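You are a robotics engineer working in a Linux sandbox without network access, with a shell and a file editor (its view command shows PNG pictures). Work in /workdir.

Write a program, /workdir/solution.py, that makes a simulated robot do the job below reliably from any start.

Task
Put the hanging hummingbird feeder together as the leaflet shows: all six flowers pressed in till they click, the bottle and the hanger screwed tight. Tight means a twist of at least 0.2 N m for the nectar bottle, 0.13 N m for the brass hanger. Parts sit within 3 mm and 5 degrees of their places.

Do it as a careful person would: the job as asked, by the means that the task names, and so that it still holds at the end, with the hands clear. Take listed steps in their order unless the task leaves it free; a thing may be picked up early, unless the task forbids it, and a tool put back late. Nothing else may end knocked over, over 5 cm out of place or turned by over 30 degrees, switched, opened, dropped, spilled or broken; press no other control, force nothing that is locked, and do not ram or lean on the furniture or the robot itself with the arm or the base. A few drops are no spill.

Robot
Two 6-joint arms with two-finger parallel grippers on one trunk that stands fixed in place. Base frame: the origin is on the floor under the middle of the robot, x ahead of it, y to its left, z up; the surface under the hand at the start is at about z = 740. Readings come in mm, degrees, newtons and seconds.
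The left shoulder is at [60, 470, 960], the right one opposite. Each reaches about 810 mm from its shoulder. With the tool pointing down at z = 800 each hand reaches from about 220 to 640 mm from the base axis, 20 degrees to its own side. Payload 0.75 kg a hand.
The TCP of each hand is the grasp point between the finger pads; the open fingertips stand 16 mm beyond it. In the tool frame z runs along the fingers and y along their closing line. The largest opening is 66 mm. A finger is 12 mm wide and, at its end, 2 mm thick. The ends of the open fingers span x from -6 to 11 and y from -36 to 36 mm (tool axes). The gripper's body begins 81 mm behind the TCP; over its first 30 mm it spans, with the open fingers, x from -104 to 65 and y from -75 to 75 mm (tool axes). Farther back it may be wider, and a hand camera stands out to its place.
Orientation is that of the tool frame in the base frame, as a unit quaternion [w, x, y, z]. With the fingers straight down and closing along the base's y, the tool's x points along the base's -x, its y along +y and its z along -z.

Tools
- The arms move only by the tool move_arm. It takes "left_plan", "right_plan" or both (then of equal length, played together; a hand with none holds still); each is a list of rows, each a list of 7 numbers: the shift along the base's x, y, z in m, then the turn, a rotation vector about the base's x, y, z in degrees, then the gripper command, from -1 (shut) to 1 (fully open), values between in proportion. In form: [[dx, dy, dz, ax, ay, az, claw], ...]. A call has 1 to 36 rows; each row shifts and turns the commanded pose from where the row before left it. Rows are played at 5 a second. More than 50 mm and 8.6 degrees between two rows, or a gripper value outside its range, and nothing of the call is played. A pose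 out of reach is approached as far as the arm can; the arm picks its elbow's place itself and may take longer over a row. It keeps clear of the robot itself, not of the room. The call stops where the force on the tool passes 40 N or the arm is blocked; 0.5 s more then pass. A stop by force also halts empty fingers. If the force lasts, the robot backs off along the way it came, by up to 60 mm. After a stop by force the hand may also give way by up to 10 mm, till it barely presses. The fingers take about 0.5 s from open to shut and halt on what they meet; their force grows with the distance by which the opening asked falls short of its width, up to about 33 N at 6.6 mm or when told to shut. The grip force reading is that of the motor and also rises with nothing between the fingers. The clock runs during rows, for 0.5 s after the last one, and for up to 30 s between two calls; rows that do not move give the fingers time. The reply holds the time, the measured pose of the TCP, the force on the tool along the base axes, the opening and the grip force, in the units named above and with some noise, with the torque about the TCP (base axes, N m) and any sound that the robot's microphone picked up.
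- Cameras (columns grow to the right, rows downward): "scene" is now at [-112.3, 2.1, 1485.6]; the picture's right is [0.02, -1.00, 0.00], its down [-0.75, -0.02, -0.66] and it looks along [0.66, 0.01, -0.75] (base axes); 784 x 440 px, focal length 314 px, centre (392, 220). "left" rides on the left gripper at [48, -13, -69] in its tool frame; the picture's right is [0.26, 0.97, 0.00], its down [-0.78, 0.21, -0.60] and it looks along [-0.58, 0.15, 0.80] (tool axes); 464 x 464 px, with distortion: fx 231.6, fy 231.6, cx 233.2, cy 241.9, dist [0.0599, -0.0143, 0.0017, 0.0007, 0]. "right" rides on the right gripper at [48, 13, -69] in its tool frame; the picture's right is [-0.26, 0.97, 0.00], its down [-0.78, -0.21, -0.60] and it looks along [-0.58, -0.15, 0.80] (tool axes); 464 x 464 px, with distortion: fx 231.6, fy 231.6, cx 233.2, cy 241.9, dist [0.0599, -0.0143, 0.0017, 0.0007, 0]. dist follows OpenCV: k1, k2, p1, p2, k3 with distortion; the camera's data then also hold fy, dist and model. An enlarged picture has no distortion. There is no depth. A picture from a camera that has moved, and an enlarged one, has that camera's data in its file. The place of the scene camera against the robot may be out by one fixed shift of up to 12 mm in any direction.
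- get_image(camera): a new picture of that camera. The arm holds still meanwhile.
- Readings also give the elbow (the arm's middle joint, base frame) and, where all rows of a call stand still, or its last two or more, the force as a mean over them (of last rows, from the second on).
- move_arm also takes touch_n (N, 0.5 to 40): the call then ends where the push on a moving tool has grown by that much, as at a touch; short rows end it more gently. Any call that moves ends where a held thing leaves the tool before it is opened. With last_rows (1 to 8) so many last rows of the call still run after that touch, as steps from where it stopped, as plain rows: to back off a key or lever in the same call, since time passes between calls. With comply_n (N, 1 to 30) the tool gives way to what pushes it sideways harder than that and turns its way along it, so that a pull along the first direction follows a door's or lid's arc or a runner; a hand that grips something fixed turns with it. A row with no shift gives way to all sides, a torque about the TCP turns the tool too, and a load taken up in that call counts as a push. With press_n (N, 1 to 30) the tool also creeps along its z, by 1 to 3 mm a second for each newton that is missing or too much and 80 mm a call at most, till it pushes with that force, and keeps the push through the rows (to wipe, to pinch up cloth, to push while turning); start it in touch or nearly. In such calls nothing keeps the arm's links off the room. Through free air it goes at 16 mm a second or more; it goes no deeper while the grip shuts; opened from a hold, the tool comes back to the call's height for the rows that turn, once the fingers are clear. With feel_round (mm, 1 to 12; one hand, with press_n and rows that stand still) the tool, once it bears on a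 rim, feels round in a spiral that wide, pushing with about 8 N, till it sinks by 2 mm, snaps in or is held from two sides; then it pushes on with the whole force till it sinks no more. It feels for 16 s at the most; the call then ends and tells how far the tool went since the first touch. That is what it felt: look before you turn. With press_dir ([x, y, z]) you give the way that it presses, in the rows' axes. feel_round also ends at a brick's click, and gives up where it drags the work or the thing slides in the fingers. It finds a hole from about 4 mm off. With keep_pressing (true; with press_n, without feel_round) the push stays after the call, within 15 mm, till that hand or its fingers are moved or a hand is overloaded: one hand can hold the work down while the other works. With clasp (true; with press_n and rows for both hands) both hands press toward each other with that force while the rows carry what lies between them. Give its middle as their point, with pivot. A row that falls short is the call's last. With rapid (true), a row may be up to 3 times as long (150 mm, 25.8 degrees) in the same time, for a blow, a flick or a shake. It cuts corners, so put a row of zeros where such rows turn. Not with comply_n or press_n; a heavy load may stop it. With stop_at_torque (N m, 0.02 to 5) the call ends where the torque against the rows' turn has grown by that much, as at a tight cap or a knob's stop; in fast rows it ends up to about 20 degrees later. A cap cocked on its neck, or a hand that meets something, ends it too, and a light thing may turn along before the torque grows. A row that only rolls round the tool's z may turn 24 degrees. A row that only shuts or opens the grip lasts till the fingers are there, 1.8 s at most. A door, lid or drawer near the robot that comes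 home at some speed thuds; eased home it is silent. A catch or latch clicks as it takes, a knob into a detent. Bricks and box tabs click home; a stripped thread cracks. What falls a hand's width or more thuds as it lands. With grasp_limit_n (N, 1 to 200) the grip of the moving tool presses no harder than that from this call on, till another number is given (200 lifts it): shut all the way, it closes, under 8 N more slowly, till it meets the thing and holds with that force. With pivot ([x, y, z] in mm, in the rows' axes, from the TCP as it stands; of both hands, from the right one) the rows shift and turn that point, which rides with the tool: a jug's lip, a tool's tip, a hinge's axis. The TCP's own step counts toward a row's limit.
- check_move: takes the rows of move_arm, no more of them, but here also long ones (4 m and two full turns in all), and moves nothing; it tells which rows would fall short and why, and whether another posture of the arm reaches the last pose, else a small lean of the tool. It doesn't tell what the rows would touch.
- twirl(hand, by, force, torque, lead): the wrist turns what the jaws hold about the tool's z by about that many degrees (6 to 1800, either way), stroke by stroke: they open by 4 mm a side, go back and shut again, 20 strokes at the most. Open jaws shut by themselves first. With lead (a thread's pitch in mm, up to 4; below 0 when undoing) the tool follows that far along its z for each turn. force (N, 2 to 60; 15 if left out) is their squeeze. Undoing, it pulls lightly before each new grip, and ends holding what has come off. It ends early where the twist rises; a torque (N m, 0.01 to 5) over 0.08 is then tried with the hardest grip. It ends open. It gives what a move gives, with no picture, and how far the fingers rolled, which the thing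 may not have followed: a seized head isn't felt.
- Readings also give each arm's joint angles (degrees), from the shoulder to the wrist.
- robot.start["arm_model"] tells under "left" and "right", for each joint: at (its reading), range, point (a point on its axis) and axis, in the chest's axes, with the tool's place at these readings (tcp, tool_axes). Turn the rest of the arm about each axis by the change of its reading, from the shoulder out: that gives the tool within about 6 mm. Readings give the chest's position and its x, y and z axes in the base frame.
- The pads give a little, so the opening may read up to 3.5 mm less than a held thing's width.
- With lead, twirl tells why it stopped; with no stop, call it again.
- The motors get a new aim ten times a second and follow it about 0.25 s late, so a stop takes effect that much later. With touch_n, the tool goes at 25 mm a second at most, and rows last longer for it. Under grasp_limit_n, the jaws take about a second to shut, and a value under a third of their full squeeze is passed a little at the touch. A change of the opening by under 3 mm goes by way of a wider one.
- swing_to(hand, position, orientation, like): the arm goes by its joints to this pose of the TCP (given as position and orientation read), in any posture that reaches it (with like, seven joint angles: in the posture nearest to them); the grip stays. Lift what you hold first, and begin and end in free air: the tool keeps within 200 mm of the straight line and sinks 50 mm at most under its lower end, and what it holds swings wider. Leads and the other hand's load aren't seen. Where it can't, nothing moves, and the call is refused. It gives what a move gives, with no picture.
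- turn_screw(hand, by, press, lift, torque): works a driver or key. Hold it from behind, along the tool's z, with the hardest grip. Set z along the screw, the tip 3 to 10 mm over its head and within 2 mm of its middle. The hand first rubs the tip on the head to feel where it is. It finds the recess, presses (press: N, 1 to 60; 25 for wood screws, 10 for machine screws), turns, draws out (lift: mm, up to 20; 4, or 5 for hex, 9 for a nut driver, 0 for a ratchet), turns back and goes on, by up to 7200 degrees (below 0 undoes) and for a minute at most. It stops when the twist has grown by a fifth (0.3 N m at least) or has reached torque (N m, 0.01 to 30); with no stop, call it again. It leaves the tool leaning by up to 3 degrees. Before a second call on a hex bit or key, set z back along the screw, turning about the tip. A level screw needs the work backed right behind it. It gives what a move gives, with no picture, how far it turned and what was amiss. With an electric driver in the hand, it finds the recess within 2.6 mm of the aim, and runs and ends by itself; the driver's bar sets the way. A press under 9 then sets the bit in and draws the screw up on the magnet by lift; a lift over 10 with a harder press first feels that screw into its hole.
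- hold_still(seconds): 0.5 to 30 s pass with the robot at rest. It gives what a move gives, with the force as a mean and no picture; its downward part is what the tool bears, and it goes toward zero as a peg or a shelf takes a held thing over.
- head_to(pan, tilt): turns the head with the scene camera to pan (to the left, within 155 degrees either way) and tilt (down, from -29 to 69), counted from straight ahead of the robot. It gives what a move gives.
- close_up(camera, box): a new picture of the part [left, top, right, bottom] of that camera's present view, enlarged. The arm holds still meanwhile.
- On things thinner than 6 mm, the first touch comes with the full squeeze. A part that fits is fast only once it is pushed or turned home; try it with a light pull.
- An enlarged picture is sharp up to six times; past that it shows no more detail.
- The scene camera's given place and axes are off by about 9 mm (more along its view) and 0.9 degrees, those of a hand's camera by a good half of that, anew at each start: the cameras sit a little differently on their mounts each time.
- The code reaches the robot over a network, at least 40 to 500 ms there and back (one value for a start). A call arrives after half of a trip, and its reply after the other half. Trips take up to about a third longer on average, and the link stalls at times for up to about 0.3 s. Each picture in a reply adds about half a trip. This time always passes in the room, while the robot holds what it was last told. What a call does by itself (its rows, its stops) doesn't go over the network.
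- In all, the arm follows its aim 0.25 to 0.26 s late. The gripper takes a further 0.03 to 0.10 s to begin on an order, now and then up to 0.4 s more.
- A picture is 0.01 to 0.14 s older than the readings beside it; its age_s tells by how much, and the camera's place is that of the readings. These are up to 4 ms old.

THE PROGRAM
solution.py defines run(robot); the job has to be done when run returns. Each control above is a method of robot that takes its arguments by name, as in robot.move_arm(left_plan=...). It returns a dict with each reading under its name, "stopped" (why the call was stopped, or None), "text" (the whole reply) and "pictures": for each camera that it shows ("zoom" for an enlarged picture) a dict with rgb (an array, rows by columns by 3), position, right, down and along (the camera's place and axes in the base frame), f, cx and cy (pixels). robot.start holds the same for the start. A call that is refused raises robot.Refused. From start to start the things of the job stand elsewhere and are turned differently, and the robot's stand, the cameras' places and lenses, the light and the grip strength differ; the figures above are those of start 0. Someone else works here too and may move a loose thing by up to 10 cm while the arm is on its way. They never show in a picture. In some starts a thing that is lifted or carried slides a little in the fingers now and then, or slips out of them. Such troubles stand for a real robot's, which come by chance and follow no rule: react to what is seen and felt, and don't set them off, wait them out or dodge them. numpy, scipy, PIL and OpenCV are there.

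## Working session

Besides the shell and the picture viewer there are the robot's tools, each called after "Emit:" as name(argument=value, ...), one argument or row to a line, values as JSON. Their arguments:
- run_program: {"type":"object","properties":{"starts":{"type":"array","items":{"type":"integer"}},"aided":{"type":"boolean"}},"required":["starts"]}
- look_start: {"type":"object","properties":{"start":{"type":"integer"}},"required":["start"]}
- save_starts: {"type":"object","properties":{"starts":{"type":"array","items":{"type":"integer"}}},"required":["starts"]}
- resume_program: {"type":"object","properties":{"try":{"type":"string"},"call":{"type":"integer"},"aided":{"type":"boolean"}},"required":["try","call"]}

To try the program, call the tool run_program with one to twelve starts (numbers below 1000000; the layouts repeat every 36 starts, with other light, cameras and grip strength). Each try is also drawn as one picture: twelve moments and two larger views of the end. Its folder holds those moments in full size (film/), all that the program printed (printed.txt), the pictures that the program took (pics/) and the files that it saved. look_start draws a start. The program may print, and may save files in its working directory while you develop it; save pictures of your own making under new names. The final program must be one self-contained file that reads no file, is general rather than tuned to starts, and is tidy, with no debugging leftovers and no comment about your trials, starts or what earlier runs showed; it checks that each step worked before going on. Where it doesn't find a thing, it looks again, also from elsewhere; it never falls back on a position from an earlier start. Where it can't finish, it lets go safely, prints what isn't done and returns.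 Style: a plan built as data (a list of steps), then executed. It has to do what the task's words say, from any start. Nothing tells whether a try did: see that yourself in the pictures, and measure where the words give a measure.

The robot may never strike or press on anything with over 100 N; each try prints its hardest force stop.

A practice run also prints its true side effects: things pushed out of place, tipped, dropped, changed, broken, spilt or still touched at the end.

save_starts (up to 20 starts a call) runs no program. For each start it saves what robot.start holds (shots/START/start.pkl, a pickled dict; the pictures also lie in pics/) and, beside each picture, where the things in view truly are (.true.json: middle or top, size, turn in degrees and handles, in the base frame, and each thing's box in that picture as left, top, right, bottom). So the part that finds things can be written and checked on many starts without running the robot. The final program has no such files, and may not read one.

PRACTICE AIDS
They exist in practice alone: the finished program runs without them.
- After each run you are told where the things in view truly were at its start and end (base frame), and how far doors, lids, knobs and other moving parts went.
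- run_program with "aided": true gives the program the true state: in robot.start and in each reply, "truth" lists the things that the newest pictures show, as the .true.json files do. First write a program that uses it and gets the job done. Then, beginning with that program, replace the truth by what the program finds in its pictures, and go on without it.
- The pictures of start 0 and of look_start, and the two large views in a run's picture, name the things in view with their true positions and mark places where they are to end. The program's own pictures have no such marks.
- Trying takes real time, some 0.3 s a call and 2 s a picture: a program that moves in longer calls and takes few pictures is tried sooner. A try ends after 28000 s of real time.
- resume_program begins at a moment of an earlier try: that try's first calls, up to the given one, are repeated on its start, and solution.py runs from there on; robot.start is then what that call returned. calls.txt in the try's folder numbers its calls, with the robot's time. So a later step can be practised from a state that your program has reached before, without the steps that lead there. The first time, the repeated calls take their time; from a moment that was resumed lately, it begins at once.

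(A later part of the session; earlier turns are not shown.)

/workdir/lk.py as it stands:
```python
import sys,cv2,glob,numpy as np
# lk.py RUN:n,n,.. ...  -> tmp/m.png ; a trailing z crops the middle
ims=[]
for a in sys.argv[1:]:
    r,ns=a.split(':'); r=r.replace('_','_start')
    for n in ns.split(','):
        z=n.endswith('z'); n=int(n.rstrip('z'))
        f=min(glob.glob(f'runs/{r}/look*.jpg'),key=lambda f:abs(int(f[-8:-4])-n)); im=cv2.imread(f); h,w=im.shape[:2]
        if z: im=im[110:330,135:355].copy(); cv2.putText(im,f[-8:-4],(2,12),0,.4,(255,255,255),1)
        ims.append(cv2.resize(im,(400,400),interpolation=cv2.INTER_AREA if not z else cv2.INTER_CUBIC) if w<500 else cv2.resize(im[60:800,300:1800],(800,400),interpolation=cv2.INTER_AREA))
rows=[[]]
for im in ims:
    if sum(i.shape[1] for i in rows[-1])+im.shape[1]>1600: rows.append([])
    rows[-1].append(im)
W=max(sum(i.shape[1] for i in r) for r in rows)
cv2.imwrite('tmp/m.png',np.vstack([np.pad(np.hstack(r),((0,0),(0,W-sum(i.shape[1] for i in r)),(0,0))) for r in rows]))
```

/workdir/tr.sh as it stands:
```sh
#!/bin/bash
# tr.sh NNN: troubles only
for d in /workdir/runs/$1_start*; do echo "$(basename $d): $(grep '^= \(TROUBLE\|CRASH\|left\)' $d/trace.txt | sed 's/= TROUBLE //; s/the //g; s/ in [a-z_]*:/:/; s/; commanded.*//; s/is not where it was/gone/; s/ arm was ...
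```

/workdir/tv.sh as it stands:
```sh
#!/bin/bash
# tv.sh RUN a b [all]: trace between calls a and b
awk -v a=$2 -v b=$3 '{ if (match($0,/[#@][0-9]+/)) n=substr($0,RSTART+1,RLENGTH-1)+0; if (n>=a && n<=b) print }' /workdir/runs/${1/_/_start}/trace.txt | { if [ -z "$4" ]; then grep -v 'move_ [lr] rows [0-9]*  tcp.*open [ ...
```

Emit:
run_program(
  starts=[36,38,39,42,44,49,50,51,52,53,54,55],
  aided=true,
)

```text
start 36: the program ran to its end; ended at 1628 s after 709 calls; force stops 0; side effects: feeder bottle on the floor; picture: runs/041_start36/film.png
truly, at the start (base frame, mm): feeder basin middle [573.0, 163.0, 764.0], turned 83.0 degrees; perch ring middle [468.0, 419.0, 763.0], turned -66.0 degrees; feeder cover middle [384.0, 26.0, 757.0], turned 88.0 degrees; ant moat middle [673.0, -162.0, 753.0], turned 109.0 degrees; feeder flower middle [368.0, 146.0, 749.0], turned 33.0 degrees; feeder flower middle [331.0, -237.0, 749.0], turned -9.0 degrees; feeder flower middle [427.0, -122.0, 758.0], turned -4.0 degrees; feeder flower middle [288.0, -191.0, 749.0], turned -166.0 degrees; feeder flower middle [427.0, -78.0, 758.0], turned 158.0 degrees; feeder flower middle [453.0, -271.0, 749.0], turned -78.0 degrees; nectar bottle middle [511.0, -120.0, 830.0], turned -3.0 degrees; brass hanger middle [675.0, -80.0, 761.0], turned -23.0 degrees; right feeder parts board middle [460.0, -105.0, 752.0], turned -90.0 degrees
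truly, at the end (base frame, mm): feeder basin middle [466.0, 197.0, 764.0], turned 86.0 degrees; perch ring middle [466.0, 198.0, 756.0], turned -103.0 degrees; feeder cover middle [467.0, 197.0, 781.0], turned 99.0 degrees; ant moat middle [673.0, -162.0, 753.0], turned 109.0 degrees; feeder flower middle [460.0, 240.0, 776.0], turned -55.0 degrees; feeder flower middle [508.0, 181.0, 776.0], turned -164.0 degrees; feeder flower middle [433.0, 169.0, 776.0], turned 85.0 degrees; feeder flower middle [474.0, 154.0, 776.0], turned -58.0 degrees; feeder flower middle [426.0, 213.0, 776.0], turned -4.0 degrees; feeder flower middle [501.0, 225.0, 776.0], turned -114.0 degrees; brass hanger middle [675.0, -80.0, 761.0], turned -23.0 degrees; left feeder parts board middle [468.0, 419.0, 749.0], turned -66.0 degrees
bottle onto basin: the right arm was stopped: stopped in row 14 (right hand): the held thing left the tool; the commanded pose is now the measured one
bottle onto basin: no loose bottle is to be seen
bottle onto basin: the bottle is out of reach
bottle onto basin: no loose bottle is to be seen
bottle onto basin: no loose bottle is to be seen
bottle onto basin: no loose bottle is to be seen
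bottle onto basin: no loose bottle is to be seen
bottle onto basin: no loose bottle is to be seen

start 38: the program ran to its end; ended at 1811 s after 774 calls; force stops 0; side effects: none; picture: runs/041_start38/film.png
truly, at the start (base frame, mm): feeder basin middle [492.0, 288.0, 764.0], turned -83.0 degrees; perch ring middle [448.0, 523.0, 763.0], turned -80.0 degrees; feeder cover middle [362.0, 48.0, 758.0], turned -111.0 degrees; ant moat middle [659.0, 202.0, 753.0], turned -173.0 degrees; feeder flower middle [372.0, 215.0, 749.0], turned -168.0 degrees; feeder flower middle [332.0, 226.0, 749.0], turned 3.0 degrees; feeder flower middle [487.0, -200.0, 749.0], turned -84.0 degrees; feeder flower middle [358.0, -199.0, 749.0], turned 85.0 degrees; feeder flower middle [636.0, 123.0, 749.0], turned -112.0 degrees; feeder flower middle [510.0, -134.0, 749.0], turned 178.0 degrees; nectar bottle middle [534.0, 150.0, 821.0], turned -144.0 degrees; brass hanger middle [478.0, -9.0, 770.0], turned -47.0 degrees; right feeder parts board middle [460.0, -5.0, 752.0], turned -90.0 degrees; left feeder parts board middle [448.0, 523.0, 749.0], turned -80.0 degrees
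truly, at the end (base frame, mm): feeder basin middle [482.0, 287.0, 764.0], turned -120.0 degrees; perch ring middle [482.0, 286.0, 756.0], turned -143.0 degrees; feeder cover middle [481.0, 286.0, 781.0], turned -116.0 degrees; ant moat middle [482.0, 286.0, 913.0], turned 157.0 degrees; feeder flower middle [457.0, 322.0, 776.0], turned 169.0 degrees; feeder flower middle [438.0, 283.0, 776.0], turned -168.0 degrees; feeder flower middle [506.0, 249.0, 776.0], turned -178.0 degrees; feeder flower middle [501.0, 325.0, 776.0], turned -9.0 degrees; feeder flower middle [462.0, 246.0, 776.0], turned -116.0 degrees; nectar bottle middle [482.0, 287.0, 858.0], turned -53.0 degrees; brass hanger middle [482.0, 287.0, 947.0], turned -42.0 degrees; left feeder parts board middle [448.0, 523.0, 749.0], turned -80.0 degrees
flower onto cover: the flower is not where it was
hanger onto bottle: the fingers missed the hanger
hanger onto bottle: the hanger is not where it was
hanger onto bottle: the hanger is not where it was

start 39: the program ran to its end; ended at 1640 s after 793 calls; force stops 0; side effects: none; picture: runs/041_start39/film.png
truly, at the start (base frame, mm): feeder basin middle [429.0, 295.0, 764.0], turned -100.0 degrees; perch ring middle [349.0, 539.0, 763.0], turned -84.0 degrees; feeder cover middle [290.0, 101.0, 758.0], turned -112.0 degrees; ant moat middle [590.0, 33.0, 753.0], turned -21.0 degrees; feeder flower middle [294.0, -176.0, 749.0], turned -90.0 degrees; feeder flower middle [415.0, 138.0, 749.0], turned 90.0 degrees; feeder flower middle [386.0, -20.0, 758.0], turned -175.0 degrees; feeder flower middle [465.0, 128.0, 749.0], turned -138.0 degrees; feeder flower middle [284.0, 212.0, 749.0], turned -159.0 degrees;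 feeder flower middle [321.0, -14.0, 758.0], turned -159.0 degrees; nectar bottle middle [407.0, -85.0, 830.0], turned -49.0 degrees; brass hanger middle [532.0, -104.0, 750.0], turned -84.0 degrees; right feeder parts board middle [360.0, -5.0, 752.0], turned -90.0 degrees; left feeder parts board middle [349.0, 539.0, 749.0], turned -84.0 degrees; red sock middle [595.0, -203.0, 748.0], its own corners (two of the hem, then the upper outer ends) [[453.0, -171.0, 752.0], [589.0, -269.0, 748.0], [746.0, -191.0, 751.0], [718.0, -143.0, 756.0]], the middle of its top edge [566.0, -199.0, 746.0], 100% lying open; red sock middle [594.0, -199.0, 742.0], its own corners (two of the hem, then the upper outer ends) [[452.0, -167.0, 744.0], [589.0, -266.0, 742.0], [747.0, -188.0, 743.0], [717.0, -136.0, 745.0]], the middle of its top edge [566.0, -195.0, 741.0], 100% lying open
truly, at the end (base frame, mm): feeder basin middle [434.0, 296.0, 764.0], turned -115.0 degrees; perch ring middle [435.0, 296.0, 756.0], turned -128.0 degrees; feeder cover middle [435.0, 297.0, 781.0], turned -88.0 degrees; ant moat middle [435.0, 296.0, 913.0], turned 145.0 degrees; feeder flower middle [434.0, 341.0, 776.0], turned -31.0 degrees; feeder flower middle [397.0, 274.0, 776.0], turned 157.0 degrees; feeder flower middle [474.0, 276.0, 776.0], turned -84.0 degrees; feeder flower middle [436.0, 253.0, 776.0], turned 29.0 degrees; feeder flower middle [396.0, 318.0, 776.0], turned -147.0 degrees; nectar bottle middle [434.0, 296.0, 858.0], turned 127.0 degrees; brass hanger middle [424.0, 296.0, 941.0], turned 53.0 degrees; left feeder parts board middle [349.0, 539.0, 749.0], turned -84.0 degrees
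hanger onto bottle: the left arm was stopped: stopped in row 3 (left hand): the held thing left the tool; the commanded pose is now the measured one
hanger onto bottle: the hanger is not where it was
hanger onto bottle: the hanger is not where it was
hanger onto bottle: the hanger is not where it was
hanger onto bottle: the hanger is not where it was
hanger onto bottle: no loose hanger is to be seen
hanger onto bottle: the hanger is not where it was
hanger onto bottle: the hanger is not where it was

start 42: the program ran to its end; ended at 1651 s after 771 calls; force stops 0; side effects: none; picture: runs/041_start42/film.png
truly, at the start (base frame, mm): feeder basin middle [335.0, 188.0, 764.0], turned 68.0 degrees; perch ring middle [399.0, 470.0, 763.0], turned -96.0 degrees; feeder cover middle [313.0, -12.0, 758.0], turned -50.0 degrees; ant moat middle [624.0, -116.0, 753.0], turned -121.0 degrees; feeder flower middle [589.0, 24.0, 749.0], turned 107.0 degrees; feeder flower middle [501.0, -174.0, 758.0], turned -99.0 degrees; feeder flower middle [377.0, -252.0, 749.0], turned -176.0 degrees; feeder flower middle [550.0, -57.0, 749.0], turned -33.0 degrees; feeder flower middle [555.0, -182.0, 749.0], turned -93.0 degrees; feeder flower middle [545.0, -11.0, 749.0], turned 25.0 degrees; nectar bottle middle [480.0, 164.0, 821.0], turned -20.0 degrees; brass hanger middle [490.0, 77.0, 761.0], turned 58.0 degrees; right feeder parts board middle [410.0, -105.0, 752.0], turned -90.0 degrees; red sock middle [645.0, -303.0, 748.0], its own corners (two of the hem, then the upper outer ends) [[503.0, -271.0, 752.0], [639.0, -369.0, 748.0], [796.0, -291.0, 751.0], [768.0, -243.0, 756.0]], the middle of its top edge [616.0, -299.0, 746.0], 100% lying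 open; red sock middle [644.0, -299.0, 742.0], its own corners (two of the hem, then the upper outer ends) [[502.0, -267.0, 744.0], [639.0, -366.0, 742.0], [797.0, -288.0, 743.0], [767.0, -236.0, 745.0]], the middle of its top edge [616.0, -295.0, 741.0], 100% lying open
truly, at the end (base frame, mm): feeder basin middle [338.0, 182.0, 764.0], turned -2.0 degrees; perch ring middle [338.0, 180.0, 756.0], turned 157.0 degrees; feeder cover middle [338.0, 181.0, 781.0], turned -108.0 degrees; ant moat middle [338.0, 182.0, 913.0], turned -2.0 degrees; feeder flower middle [351.0, 223.0, 776.0], turned -70.0 degrees; feeder flower middle [325.0, 139.0, 776.0], turned 81.0 degrees; feeder flower middle [381.0, 191.0, 776.0], turned 102.0 degrees; feeder flower middle [308.0, 214.0, 776.0], turned 95.0 degrees; feeder flower middle [368.0, 149.0, 776.0], turned 161.0 degrees; feeder flower middle [295.0, 172.0, 776.0], turned -161.0 degrees; nectar bottle middle [338.0, 182.0, 858.0], turned 38.0 degrees; brass hanger middle [338.0, 182.0, 947.0], turned 141.0 degrees; left feeder parts board middle [399.0, 470.0, 749.0], turned -96.0 degrees
flower onto cover: the flower is not where it was
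hanger onto bottle: the hanger does not sit in its place
hanger onto bottle: the hanger is not where it was

start 44: the program ran to its end; ended at 1039 s after 397 calls; force stops 0; side effects: none; picture: runs/041_start44/film.png
truly, at the start (base frame, mm): feeder basin middle [432.0, 111.0, 764.0], turned 170.0 degrees; perch ring middle [517.0, 333.0, 763.0], turned -91.0 degrees; feeder cover middle [404.0, -155.0, 758.0], turned -90.0 degrees; ant moat middle [518.0, -246.0, 762.0], turned -169.0 degrees; feeder flower middle [618.0, -248.0, 749.0], turned -131.0 degrees; feeder flower middle [326.0, -346.0, 749.0], turned 94.0 degrees; feeder flower middle [297.0, 33.0, 749.0], turned 148.0 degrees; feeder flower middle [393.0, -351.0, 749.0], turned 82.0 degrees; feeder flower middle [467.0, -340.0, 749.0], turned 41.0 degrees; feeder flower middle [302.0, -240.0, 749.0], turned 121.0 degrees; nectar bottle middle [628.0, -137.0, 821.0], turned -45.0 degrees; brass hanger middle [416.0, -25.0, 761.0], turned 163.0 degrees; right feeder parts board middle [460.0, -205.0, 752.0], turned -90.0 degrees; left feeder parts board middle [517.0, 333.0, 749.0], turned -91.0 degrees
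truly, at the end (base frame, mm): feeder basin middle [433.0, 112.0, 764.0], turned 170.0 degrees; perch ring middle [435.0, 111.0, 756.0], turned -121.0 degrees; feeder cover middle [433.0, 112.0, 781.0], turned 18.0 degrees; ant moat middle [518.0, -246.0, 762.0], turned -169.0 degrees; feeder flower middle [465.0, 82.0, 776.0], turned 86.0 degrees; feeder flower middle [326.0, -346.0, 749.0], turned 94.0 degrees; feeder flower middle [391.0, 99.0, 776.0], turned -149.0 degrees; feeder flower middle [393.0, -351.0, 749.0], turned 82.0 degrees; feeder flower middle [298.0, 109.0, 751.0], turned 2.0 degrees; feeder flower middle [424.0, 69.0, 776.0], turned 47.0 degrees; nectar bottle middle [628.0, -137.0, 821.0], turned -45.0 degrees; brass hanger middle [416.0, -25.0, 761.0], turned 163.0 degrees
flower onto cover: the flower is not where it was
flower onto cover: the flower is not where it was
flower onto cover: the flower is not where it was
flower onto cover: the flower is not where it was
flower onto cover: the flower is not where it was
flower onto cover: the flower is not where it was
flower onto cover: the flower is not where it was
flower onto cover: the flower is not where it was

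start 49: the program ran to its end; ended at 1372 s after 713 calls; force stops 0; side effects: none; picture: runs/041_start49/film.png
truly, at the start (base frame, mm): feeder basin middle [404.0, 212.0, 764.0], turned 166.0 degrees; perch ring middle [401.0, 454.0, 763.0], turned -83.0 degrees; feeder cover middle [348.0, -16.0, 758.0], turned -61.0 degrees; ant moat middle [528.0, 60.0, 753.0], turned -114.0 degrees; feeder flower middle [278.0, -255.0, 749.0], turned -90.0 degrees; feeder flower middle [556.0, -72.0, 749.0], turned 76.0 degrees; feeder flower middle [346.0, -263.0, 749.0], turned 126.0 degrees; feeder flower middle [529.0, -30.0, 758.0], turned 91.0 degrees; feeder flower middle [449.0, -240.0, 749.0], turned -54.0 degrees; feeder flower middle [263.0, -156.0, 749.0], turned -27.0 degrees; nectar bottle middle [556.0, -190.0, 821.0], turned 158.0 degrees; brass hanger middle [438.0, -157.0, 770.0], turned -114.0 degrees; right feeder parts board middle [410.0, -105.0, 752.0], turned -90.0 degrees
truly, at the end (base frame, mm): feeder basin middle [394.0, 200.0, 764.0], turned 125.0 degrees; perch ring middle [394.0, 199.0, 756.0], turned -163.0 degrees; feeder cover middle [394.0, 200.0, 781.0], turned -72.0 degrees; ant moat middle [394.0, 200.0, 913.0], turned -123.0 degrees; feeder flower middle [423.0, 233.0, 776.0], turned -135.0 degrees; feeder flower middle [350.0, 209.0, 776.0], turned -172.0 degrees; feeder flower middle [437.0, 191.0, 776.0], turned 53.0 degrees; feeder flower middle [380.0, 242.0, 776.0], turned 144.0 degrees; feeder flower middle [407.0, 158.0, 776.0], turned 90.0 degrees; feeder flower middle [364.0, 167.0, 776.0], turned -32.0 degrees; nectar bottle middle [394.0, 200.0, 858.0], turned -56.0 degrees; brass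 hanger middle [394.0, 200.0, 947.0], turned 95.0 degrees; left feeder parts board middle [401.0, 454.0, 749.0], turned -83.0 degrees

start 50: the program ran to its end; ended at 1806 s after 876 calls; force stops 5, the hardest at 44 N; side effects: none; picture: runs/041_start50/film.png
truly, at the start (base frame, mm): feeder basin middle [621.0, 143.0, 764.0], turned -155.0 degrees; perch ring middle [480.0, 405.0, 763.0], turned -83.0 degrees; feeder cover middle [404.0, -55.0, 758.0], turned -90.0 degrees; ant moat middle [549.0, -133.0, 762.0], turned 14.0 degrees; feeder flower middle [365.0, -261.0, 749.0], turned 155.0 degrees; feeder flower middle [613.0, -142.0, 749.0], turned 178.0 degrees; feeder flower middle [294.0, -127.0, 749.0], turned -95.0 degrees; feeder flower middle [555.0, -196.0, 758.0], turned 54.0 degrees; feeder flower middle [514.0, -281.0, 749.0], turned 114.0 degrees; feeder flower middle [442.0, 37.0, 749.0], turned 91.0 degrees; nectar bottle middle [321.0, 114.0, 821.0], turned 34.0 degrees; brass hanger middle [623.0, -88.0, 761.0], turned -123.0 degrees; right feeder parts board middle [460.0, -105.0, 752.0], turned -90.0 degrees; left feeder parts board middle [480.0, 405.0, 749.0], turned -83.0 degrees
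truly, at the end (base frame, mm): feeder basin middle [444.0, 173.0, 764.0], turned 174.0 degrees; perch ring middle [445.0, 172.0, 756.0], turned -123.0 degrees; feeder cover middle [445.0, 173.0, 781.0], turned 109.0 degrees; ant moat middle [445.0, 173.0, 913.0], turned 60.0 degrees; feeder flower middle [402.0, 181.0, 776.0], turned 81.0 degrees; feeder flower middle [488.0, 164.0, 776.0], turned 126.0 degrees; feeder flower middle [474.0, 206.0, 776.0], turned 45.0 degrees; feeder flower middle [431.0, 214.0, 776.0], turned 142.0 degrees; feeder flower middle [416.0, 139.0, 776.0], turned 159.0 degrees; feeder flower middle [459.0, 131.0, 776.0], turned -124.0 degrees; nectar bottle middle [444.0, 173.0, 858.0], turned 144.0 degrees; brass hanger middle [444.0, 173.0, 947.0], turned 79.0 degrees; left feeder parts board middle [480.0, 405.0, 749.0], turned -83.0 degrees
flower onto cover: the flower is not where it was
flower onto cover: the right arm was stopped: stopped in row 3 (right hand): the force on the tool passed its limit at 43 N (the readings are from after the stop); the commanded pose is now the measured one
flower onto cover: the right arm was stopped: stopped in row 3 (right hand): the force on the tool passed its limit at 41 N (the readings are from after the stop); the commanded pose is now the measured one
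flower onto cover: the right arm was stopped: stopped in row 2 (right hand): the force on the tool passed its limit at 40 N (the readings are from after the stop); the commanded pose is now the measured one
flower onto cover: the right arm was stopped: stopped in row 3 (right hand): the force on the tool passed its limit at 44 N (the readings are from after the stop); the commanded pose is now the measured one
flower onto cover: the right arm was stopped: stopped in row 3 (right hand): the force on the tool passed its limit at 43 N (the readings are from after the stop); the commanded pose is now the measured one

start 51: the program ran to its end; ended at 1254 s after 653 calls; force stops 0; side effects: none; picture: runs/041_start51/film.png
truly, at the start (base frame, mm): feeder basin middle [436.0, 331.0, 764.0], turned -163.0 degrees; perch ring middle [439.0, 555.0, 763.0], turned -91.0 degrees; feeder cover middle [354.0, 95.0, 758.0], turned -90.0 degrees; ant moat middle [504.0, 27.0, 762.0], turned 149.0 degrees; feeder flower middle [456.0, -52.0, 758.0], turned -63.0 degrees; feeder flower middle [534.0, 112.0, 758.0], turned -175.0 degrees; feeder flower middle [328.0, -97.0, 749.0], turned 61.0 degrees; feeder flower middle [262.0, 193.0, 749.0], turned 159.0 degrees; feeder flower middle [256.0, -40.0, 749.0], turned -94.0 degrees; feeder flower middle [498.0, 215.0, 749.0], turned -75.0 degrees; nectar bottle middle [571.0, 211.0, 821.0], turned 7.0 degrees; brass hanger middle [258.0, 82.0, 761.0], turned -86.0 degrees; right feeder parts board middle [410.0, 45.0, 752.0], turned -90.0 degrees; left feeder parts board middle [439.0, 555.0, 749.0], turned -91.0 degrees; red sock middle [645.0, -153.0, 748.0], its own corners (two of the hem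, then the upper outer ends) [[503.0, -121.0, 752.0], [639.0, -219.0, 748.0], [796.0, -141.0, 751.0], [768.0, -93.0, 756.0]], the middle of its top edge [616.0, -149.0, 746.0], 100% lying open; red sock middle [645.0, -149.0, 742.0], its own corners (two of the hem, then the upper outer ends) [[502.0, -117.0, 744.0], [639.0, -216.0, 742.0], [797.0, -138.0, 743.0], [767.0, -86.0, 745.0]], the middle of its top edge [616.0, -145.0, 741.0], 100% lying open
truly, at the end (base frame, mm): feeder basin middle [431.0, 319.0, 764.0], turned -179.0 degrees; perch ring middle [431.0, 317.0, 756.0], turned -151.0 degrees; feeder cover middle [431.0, 320.0, 781.0], turned -74.0 degrees; ant moat middle [431.0, 318.0, 913.0], turned -62.0 degrees; feeder flower middle [443.0, 277.0, 776.0], turned -104.0 degrees; feeder flower middle [401.0, 288.0, 776.0], turned 26.0 degrees; feeder flower middle [462.0, 351.0, 776.0], turned -158.0 degrees; feeder flower middle [389.0, 331.0, 776.0], turned -133.0 degrees; feeder flower middle [474.0, 309.0, 776.0], turned -110.0 degrees; feeder flower middle [420.0, 362.0, 776.0], turned -2.0 degrees; nectar bottle middle [431.0, 319.0, 858.0], turned 107.0 degrees; brass hanger middle [431.0, 319.0, 947.0], turned -172.0 degrees; left feeder parts board middle [439.0, 555.0, 749.0], turned -91.0 degrees
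flower onto cover: the flower does not go into its port

start 52: the program ran to its end; ended at 962 s after 463 calls; force stops 0; side effects: none; picture: runs/041_start52/film.png
truly, at the start (base frame, mm): feeder basin middle [540.0, 202.0, 764.0], turned 71.0 degrees; perch ring middle [503.0, 444.0, 763.0], turned -83.0 degrees; feeder cover middle [404.0, -55.0, 758.0], turned -90.0 degrees; ant moat middle [392.0, -307.0, 753.0], turned -10.0 degrees; feeder flower middle [487.0, -218.0, 758.0], turned 96.0 degrees; feeder flower middle [287.0, -245.0, 749.0], turned -93.0 degrees; feeder flower middle [612.0, -210.0, 749.0], turned -146.0 degrees; feeder flower middle [316.0, -5.0, 749.0], turned 98.0 degrees; feeder flower middle [385.0, 68.0, 749.0], turned 155.0 degrees; feeder flower middle [319.0, 93.0, 749.0], turned 151.0 degrees; nectar bottle middle [623.0, -40.0, 821.0], turned -142.0 degrees; brass hanger middle [494.0, -62.0, 770.0], turned 85.0 degrees; right feeder parts board middle [460.0, -105.0, 752.0], turned -90.0 degrees; left feeder parts board middle [503.0, 444.0, 749.0], turned -83.0 degrees
truly, at the end (base frame, mm): feeder basin middle [467.0, 209.0, 764.0], turned 13.0 degrees; perch ring middle [469.0, 208.0, 756.0], turned -121.0 degrees; feeder cover middle [467.0, 210.0, 781.0], turned -63.0 degrees; ant moat middle [392.0, -307.0, 753.0], turned -10.0 degrees; feeder flower middle [487.0, 171.0, 776.0], turned -60.0 degrees; feeder flower middle [325.0, -154.0, 749.0], turned -109.0 degrees; feeder flower middle [511.0, 208.0, 776.0], turned 134.0 degrees; feeder flower middle [443.0, 173.0, 776.0], turned 151.0 degrees; feeder flower middle [447.0, 249.0, 776.0], turned 149.0 degrees; feeder flower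 middle [423.0, 212.0, 776.0], turned -167.0 degrees; nectar bottle middle [623.0, -40.0, 821.0], turned -142.0 degrees; brass hanger middle [494.0, -62.0, 770.0], turned 85.0 degrees; left feeder parts board middle [503.0, 444.0, 749.0], turned -83.0 degrees
flower onto cover: the right arm was stopped: stopped in row 14 (right hand): the held thing left the tool; the commanded pose is now the measured one
flower onto cover: the flower is not where it was
flower onto cover: the flower is not where it was
flower onto cover: the flower is not where it was
flower onto cover: the flower is not where it was
flower onto cover: the flower is not where it was
flower onto cover: the flower is not where it was
flower onto cover: the flower is not where it was

start 53: the program ran to its end; ended at 1520 s after 563 calls; force stops 0; side effects: none; picture: runs/041_start53/film.png
truly, at the start (base frame, mm): feeder basin middle [591.0, 186.0, 764.0], turned 140.0 degrees; perch ring middle [471.0, 444.0, 763.0], turned -96.0 degrees; feeder cover middle [404.0, -55.0, 758.0], turned -90.0 degrees; ant moat middle [319.0, 112.0, 753.0], turned 78.0 degrees; feeder flower middle [606.0, -55.0, 749.0], turned -28.0 degrees; feeder flower middle [370.0, -246.0, 749.0], turned -85.0 degrees; feeder flower middle [316.0, -188.0, 749.0], turned -167.0 degrees; feeder flower middle [621.0, -121.0, 749.0], turned 103.0 degrees; feeder flower middle [580.0, -204.0, 758.0], turned -144.0 degrees; feeder flower middle [554.0, 20.0, 749.0], turned 65.0 degrees; nectar bottle middle [410.0, 69.0, 821.0], turned -112.0 degrees; brass hanger middle [466.0, -270.0, 761.0], turned 82.0 degrees; left feeder parts board middle [471.0, 444.0, 749.0], turned -96.0 degrees;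 right feeder parts board middle [460.0, -105.0, 752.0], turned -90.0 degrees
truly, at the end (base frame, mm): feeder basin middle [489.0, 216.0, 764.0], turned -156.0 degrees; perch ring middle [488.0, 216.0, 756.0], turned -121.0 degrees; feeder cover middle [488.0, 216.0, 781.0], turned -53.0 degrees; ant moat middle [319.0, 112.0, 753.0], turned 78.0 degrees; feeder flower middle [657.0, -76.0, 751.0], turned -112.0 degrees; feeder flower middle [532.0, 221.0, 776.0], turned -170.0 degrees; feeder flower middle [471.0, 176.0, 776.0], turned 81.0 degrees; feeder flower middle [445.0, 211.0, 776.0], turned -83.0 degrees; feeder flower middle [515.0, 181.0, 776.0], turned 126.0 degrees; feeder flower middle [462.0, 251.0, 776.0], turned -127.0 degrees; nectar bottle middle [410.0, 69.0, 821.0], turned -112.0 degrees; brass hanger middle [466.0, -270.0, 761.0], turned 82.0 degrees; left feeder parts board middle [471.0, 444.0, 749.0], turned -96.0 degrees
flower onto cover: the flower is not where it was
flower onto cover: the flower is out of reach
flower onto cover: the flower is out of reach
flower onto cover: the flower is out of reach
flower onto cover: the flower is out of reach
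flower onto cover: the flower is out of reach
flower onto cover: the flower is out of reach
flower onto cover: the flower is out of reach
flower onto cover: the flower is out of reach

start 54: the program ran to its end; ended at 1368 s after 666 calls; force stops 0; side effects: none; picture: runs/041_start54/film.png
truly, at the start (base frame, mm): feeder basin middle [509.0, 345.0, 764.0], turned 82.0 degrees; perch ring middle [378.0, 604.0, 763.0], turned -90.0 degrees; feeder cover middle [354.0, 95.0, 758.0], turned -90.0 degrees; ant moat middle [525.0, -5.0, 762.0], turned -26.0 degrees; feeder flower middle [263.0, 17.0, 749.0], turned -173.0 degrees; feeder flower middle [298.0, 190.0, 749.0], turned 25.0 degrees; feeder flower middle [341.0, -123.0, 749.0], turned -138.0 degrees; feeder flower middle [586.0, 15.0, 749.0], turned -80.0 degrees; feeder flower middle [384.0, 295.0, 749.0], turned 144.0 degrees; feeder flower middle [267.0, -52.0, 749.0], turned -68.0 degrees; nectar bottle middle [359.0, 375.0, 821.0], turned -71.0 degrees; brass hanger middle [447.0, -65.0, 770.0], turned -159.0 degrees; right feeder parts board middle [410.0, 45.0, 752.0], turned -90.0 degrees; feeder leaflet middle [782.0, 258.0, 873.0], turned -79.0 degrees; left feeder parts board middle [378.0, 604.0, 749.0], turned -90.0 degrees
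truly, at the end (base frame, mm): feeder basin middle [513.0, 326.0, 764.0], turned 58.0 degrees; perch ring middle [514.0, 326.0, 756.0], turned -158.0 degrees; feeder cover middle [513.0, 326.0, 781.0], turned -82.0 degrees; ant moat middle [513.0, 325.0, 913.0], turned 127.0 degrees; feeder flower middle [518.0, 282.0, 776.0], turned 83.0 degrees; feeder flower middle [472.0, 343.0, 776.0], turned 42.0 degrees; feeder flower middle [548.0, 353.0, 776.0], turned -39.0 degrees; feeder flower middle [478.0, 299.0, 776.0], turned 48.0 degrees; feeder flower middle [507.0, 370.0, 776.0], turned 165.0 degrees; nectar bottle middle [513.0, 326.0, 858.0], turned 36.0 degrees; brass hanger middle [513.0, 326.0, 947.0], turned -14.0 degrees; left feeder parts board middle [378.0, 604.0, 749.0], turned -90.0 degrees
ring onto basin: the left arm was stopped: stopped in row 5 (left hand): the held thing left the tool; the commanded pose is now the measured one
ring onto basin: the left arm was stopped: stopped in row 5 (left hand): the held thing left the tool; the commanded pose is now the measured one
flower onto cover: the fingers missed the flower

start 55: the program ran to its end; ended at 780 s after 311 calls; force stops 0; side effects: none; picture: runs/041_start55/film.png
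truly, at the start (base frame, mm): feeder basin middle [338.0, 319.0, 764.0], turned -26.0 degrees; perch ring middle [388.0, 618.0, 763.0], turned -82.0 degrees; feeder cover middle [312.0, 102.0, 758.0], turned 12.0 degrees; ant moat middle [449.0, -172.0, 753.0], turned 22.0 degrees; feeder flower middle [294.0, 202.0, 749.0], turned 175.0 degrees; feeder flower middle [432.0, -56.0, 758.0], turned -32.0 degrees; feeder flower middle [347.0, -119.0, 749.0], turned -70.0 degrees; feeder flower middle [243.0, -24.0, 749.0], turned -143.0 degrees; feeder flower middle [450.0, 63.0, 758.0], turned -4.0 degrees; feeder flower middle [491.0, 19.0, 758.0], turned 144.0 degrees; nectar bottle middle [487.0, 201.0, 821.0], turned -13.0 degrees; brass hanger middle [525.0, -42.0, 770.0], turned 18.0 degrees; right feeder parts board middle [410.0, 45.0, 752.0], turned -90.0 degrees; red sock middle [645.0, -153.0, 748.0], its own corners (two of the hem, then the upper outer ends) [[503.0, -121.0, 752.0], [639.0, -219.0, 748.0], [796.0, -141.0, 751.0], [768.0, -93.0, 756.0]], the middle of its top edge [616.0, -149.0, 746.0], 100% lying open; red sock middle [645.0, -149.0, 742.0], its own corners (two of the hem, then the upper outer ends) [[502.0, -117.0, 744.0], [639.0, -216.0, 742.0], [797.0, -138.0, 743.0], [767.0, -86.0, 745.0]], the middle of its top edge [616.0, -145.0, 741.0], 100% lying open
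truly, at the end (base frame, mm): feeder basin middle [338.0, 319.0, 764.0], turned -26.0 degrees; perch ring middle [388.0, 618.0, 763.0], turned -82.0 degrees; feeder cover middle [312.0, 102.0, 758.0], turned 12.0 degrees; ant moat middle [449.0, -172.0, 753.0], turned 22.0 degrees; feeder flower middle [294.0, 202.0, 749.0], turned 175.0 degrees; feeder flower middle [432.0, -56.0, 758.0], turned -32.0 degrees; feeder flower middle [347.0, -119.0, 749.0], turned -70.0 degrees; feeder flower middle [243.0, -24.0, 749.0], turned -143.0 degrees; feeder flower middle [450.0, 63.0, 758.0], turned -4.0 degrees; feeder flower middle [491.0, 19.0, 758.0], turned 144.0 degrees; nectar bottle middle [487.0, 201.0, 821.0], turned -13.0 degrees; brass hanger middle [525.0, -42.0, 770.0], turned 18.0 degrees; left feeder parts board middle [388.0, 618.0, 749.0], turned -82.0 degrees
ring onto basin: the fingers missed the ring
ring onto basin: the fingers missed the ring
ring onto basin: the fingers missed the ring
ring onto basin: no loose ring is to be seen
ring onto basin: no loose ring is to be seen
ring onto basin: the fingers missed the ring
ring onto basin: no loose ring is to be seen
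ring onto basin: no loose ring is to be seen
```

```bash
cd /workdir; ./tr.sh 041 | cut -c1-330; F='^clicks\|^#.*{p: 1}'; echo 55; W=170 ./tv.sh 041_55 0 62 | grep -v "$F" | head -40
```

```text
041_start36: @413: right: held thing left tool;@459: no loose bottle is to be seen;@484: bottle is out of reach;@530: no loose bottle is to be seen;@574: no loose bottle is to be seen;@618: no loose bottle is to be seen;@662: no loose bottle is to be seen;@706: no loose bottle is to be seen;= left ['bottle', 'moat', 'hanger', 'f
041_start38: @107: flower gone;@550: fingers missed hanger;@567: hanger gone;@740: hanger gone;= left [] cpu 326;
041_start39: @559: left: held thing left tool;@574: hanger gone;@589: hanger gone;@634: hanger gone;@665: hanger gone;@712: no loose hanger is to be seen;@756: hanger gone;@787: hanger gone;= left ['hanger', 'flower'] cpu 345;
041_start42: @198: flower gone;@721: hanger does not sit in its place;@737: hanger gone;= left [] cpu 299;
041_start44: @256: flower gone;@273: flower gone;@291: flower gone;@311: flower gone;@331: flower gone;@351: flower gone;@371: flower gone;@391: flower gone;= left ['flower', 'flower', 'flower', 'flower', 'bottle', 'moat', 'han;
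041_start49: = left [] cpu 264;
041_start50: @325: flower gone;@354: right: force on tool passed its limit at 43 N (readings are from;@380: right: force on tool passed its limit at 41 N (readings are from;@406: right: force on tool passed its limit at 40 N (readings are from;@432: right: force on tool passed its limit at 44 N (readings are from;@458: right: fo
041_start51: @226: flower does not go into its port;= left [] cpu 201;
041_start52: @326: right: held thing left tool;@342: flower gone;@358: flower gone;@378: flower gone;@398: flower gone;@418: flower gone;@438: flower gone;@458: flower gone;= left ['flower', 'flower', 'bottle', 'moat', 'hanger', 'flower'] cpu ;
041_start53: @137: flower gone;@390: flower is out of reach;@414: flower is out of reach;@438: flower is out of reach;@462: flower is out of reach;@486: flower is out of reach;@510: flower is out of reach;@534: flower is out of reach;@558: flower is out of reach;= left ['flower', 'flower', 'bottle', 'moat', 'hanger', 'flower'] c
041_start54: @33: left: held thing left tool;@60: left: held thing left tool;@137: fingers missed flower;= left [] cpu 248;
041_start55: @34: fingers missed ring;@55: fingers missed ring;@76: fingers missed ring;@123: no loose ring is to be seen;@167: no loose ring is to be seen;@217: fingers missed ring;@263: no loose ring is to be seen;@308: no loose ring is to be seen;= left ['ring', 'cover', 'flower', 'flower', 'flower', 'flower', 'flow;
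55
CHECKPOINT 0 basin
survey @0
look#10 s 
calibrate left @10
look#12 l rin
look#14 l RIN BOT BAS COV FLO
look#16 l RIN BAS
calibrate right @16
look#19 r RIN BAS COV HAN FLO FLO FLO FLO FLO
look#21 r RIN BOT BAS COV moa HAN FLO FLO FLO FLO FLO
look#23 r COV moa HAN FLO FLO FLO FLO FLO
stand basin @23
= basin ok 0-23 r0z764t0
CHECKPOINT 23 ring
slip_on ring @23
examine ring @23
pick ring left spin 336 slant 0 cost 3 @23
look#26 l RIN
rin [-10.5,6,-0.6] tilt 0.1/0
look#28 l RIN
rin [-11.2,6,-0] tilt 0.2/0
= TROUBLE @34 in pick: the fingers missed the ring
recover @34
let_go @34
allow_for_drop ring @38
survey @38
look#47 s rin BOT BAS COV MOA HAN FLO FLO FLO FLO FLO FLO
rin [-52.2,-291.8,-1.6] tilt 0.0/0 | bot [-2.7,8.9,-0.9] tilt 0.3/0 | bas [-2.2,7.2,-0] tilt 0.0/0 | cov [0.6,6.4,-0.2] tilt 0.4/0
slip_on ring @47
examine ring @47
pick ring left spin 336 slant 0 cost 3 @47
look#49 l RIN
rin [-10.3,6.1,1.6] tilt 0.0/0
look#51 l RIN
rin [-11.1,5.9,2.3] tilt 0.3/0
= TROUBLE @55 in pick: the fingers missed the ring
recover @55
let_go @55
allow_for_drop ring @59
survey @59
```

```bash
cd /workdir; python3 lk.py 041_55:11,25,27,42; ls runs/041_start55/look* | head -12 | tr '\n' ' '
```

```text
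runs/041_start55/look0010.jpg runs/041_start55/look0012.jpg runs/041_start55/look0014.jpg runs/041_start55/look0016.jpg runs/041_start55/look0019.jpg runs/041_start55/look0021.jpg runs/041_start55/look0023.jpg runs/041_start55/look0026.jpg runs/041_start55/look0028.jpg runs/041_start55/look0047.jpg runs/041_start55/look0049.jpg runs/041_start55/look0051.jpg 
```

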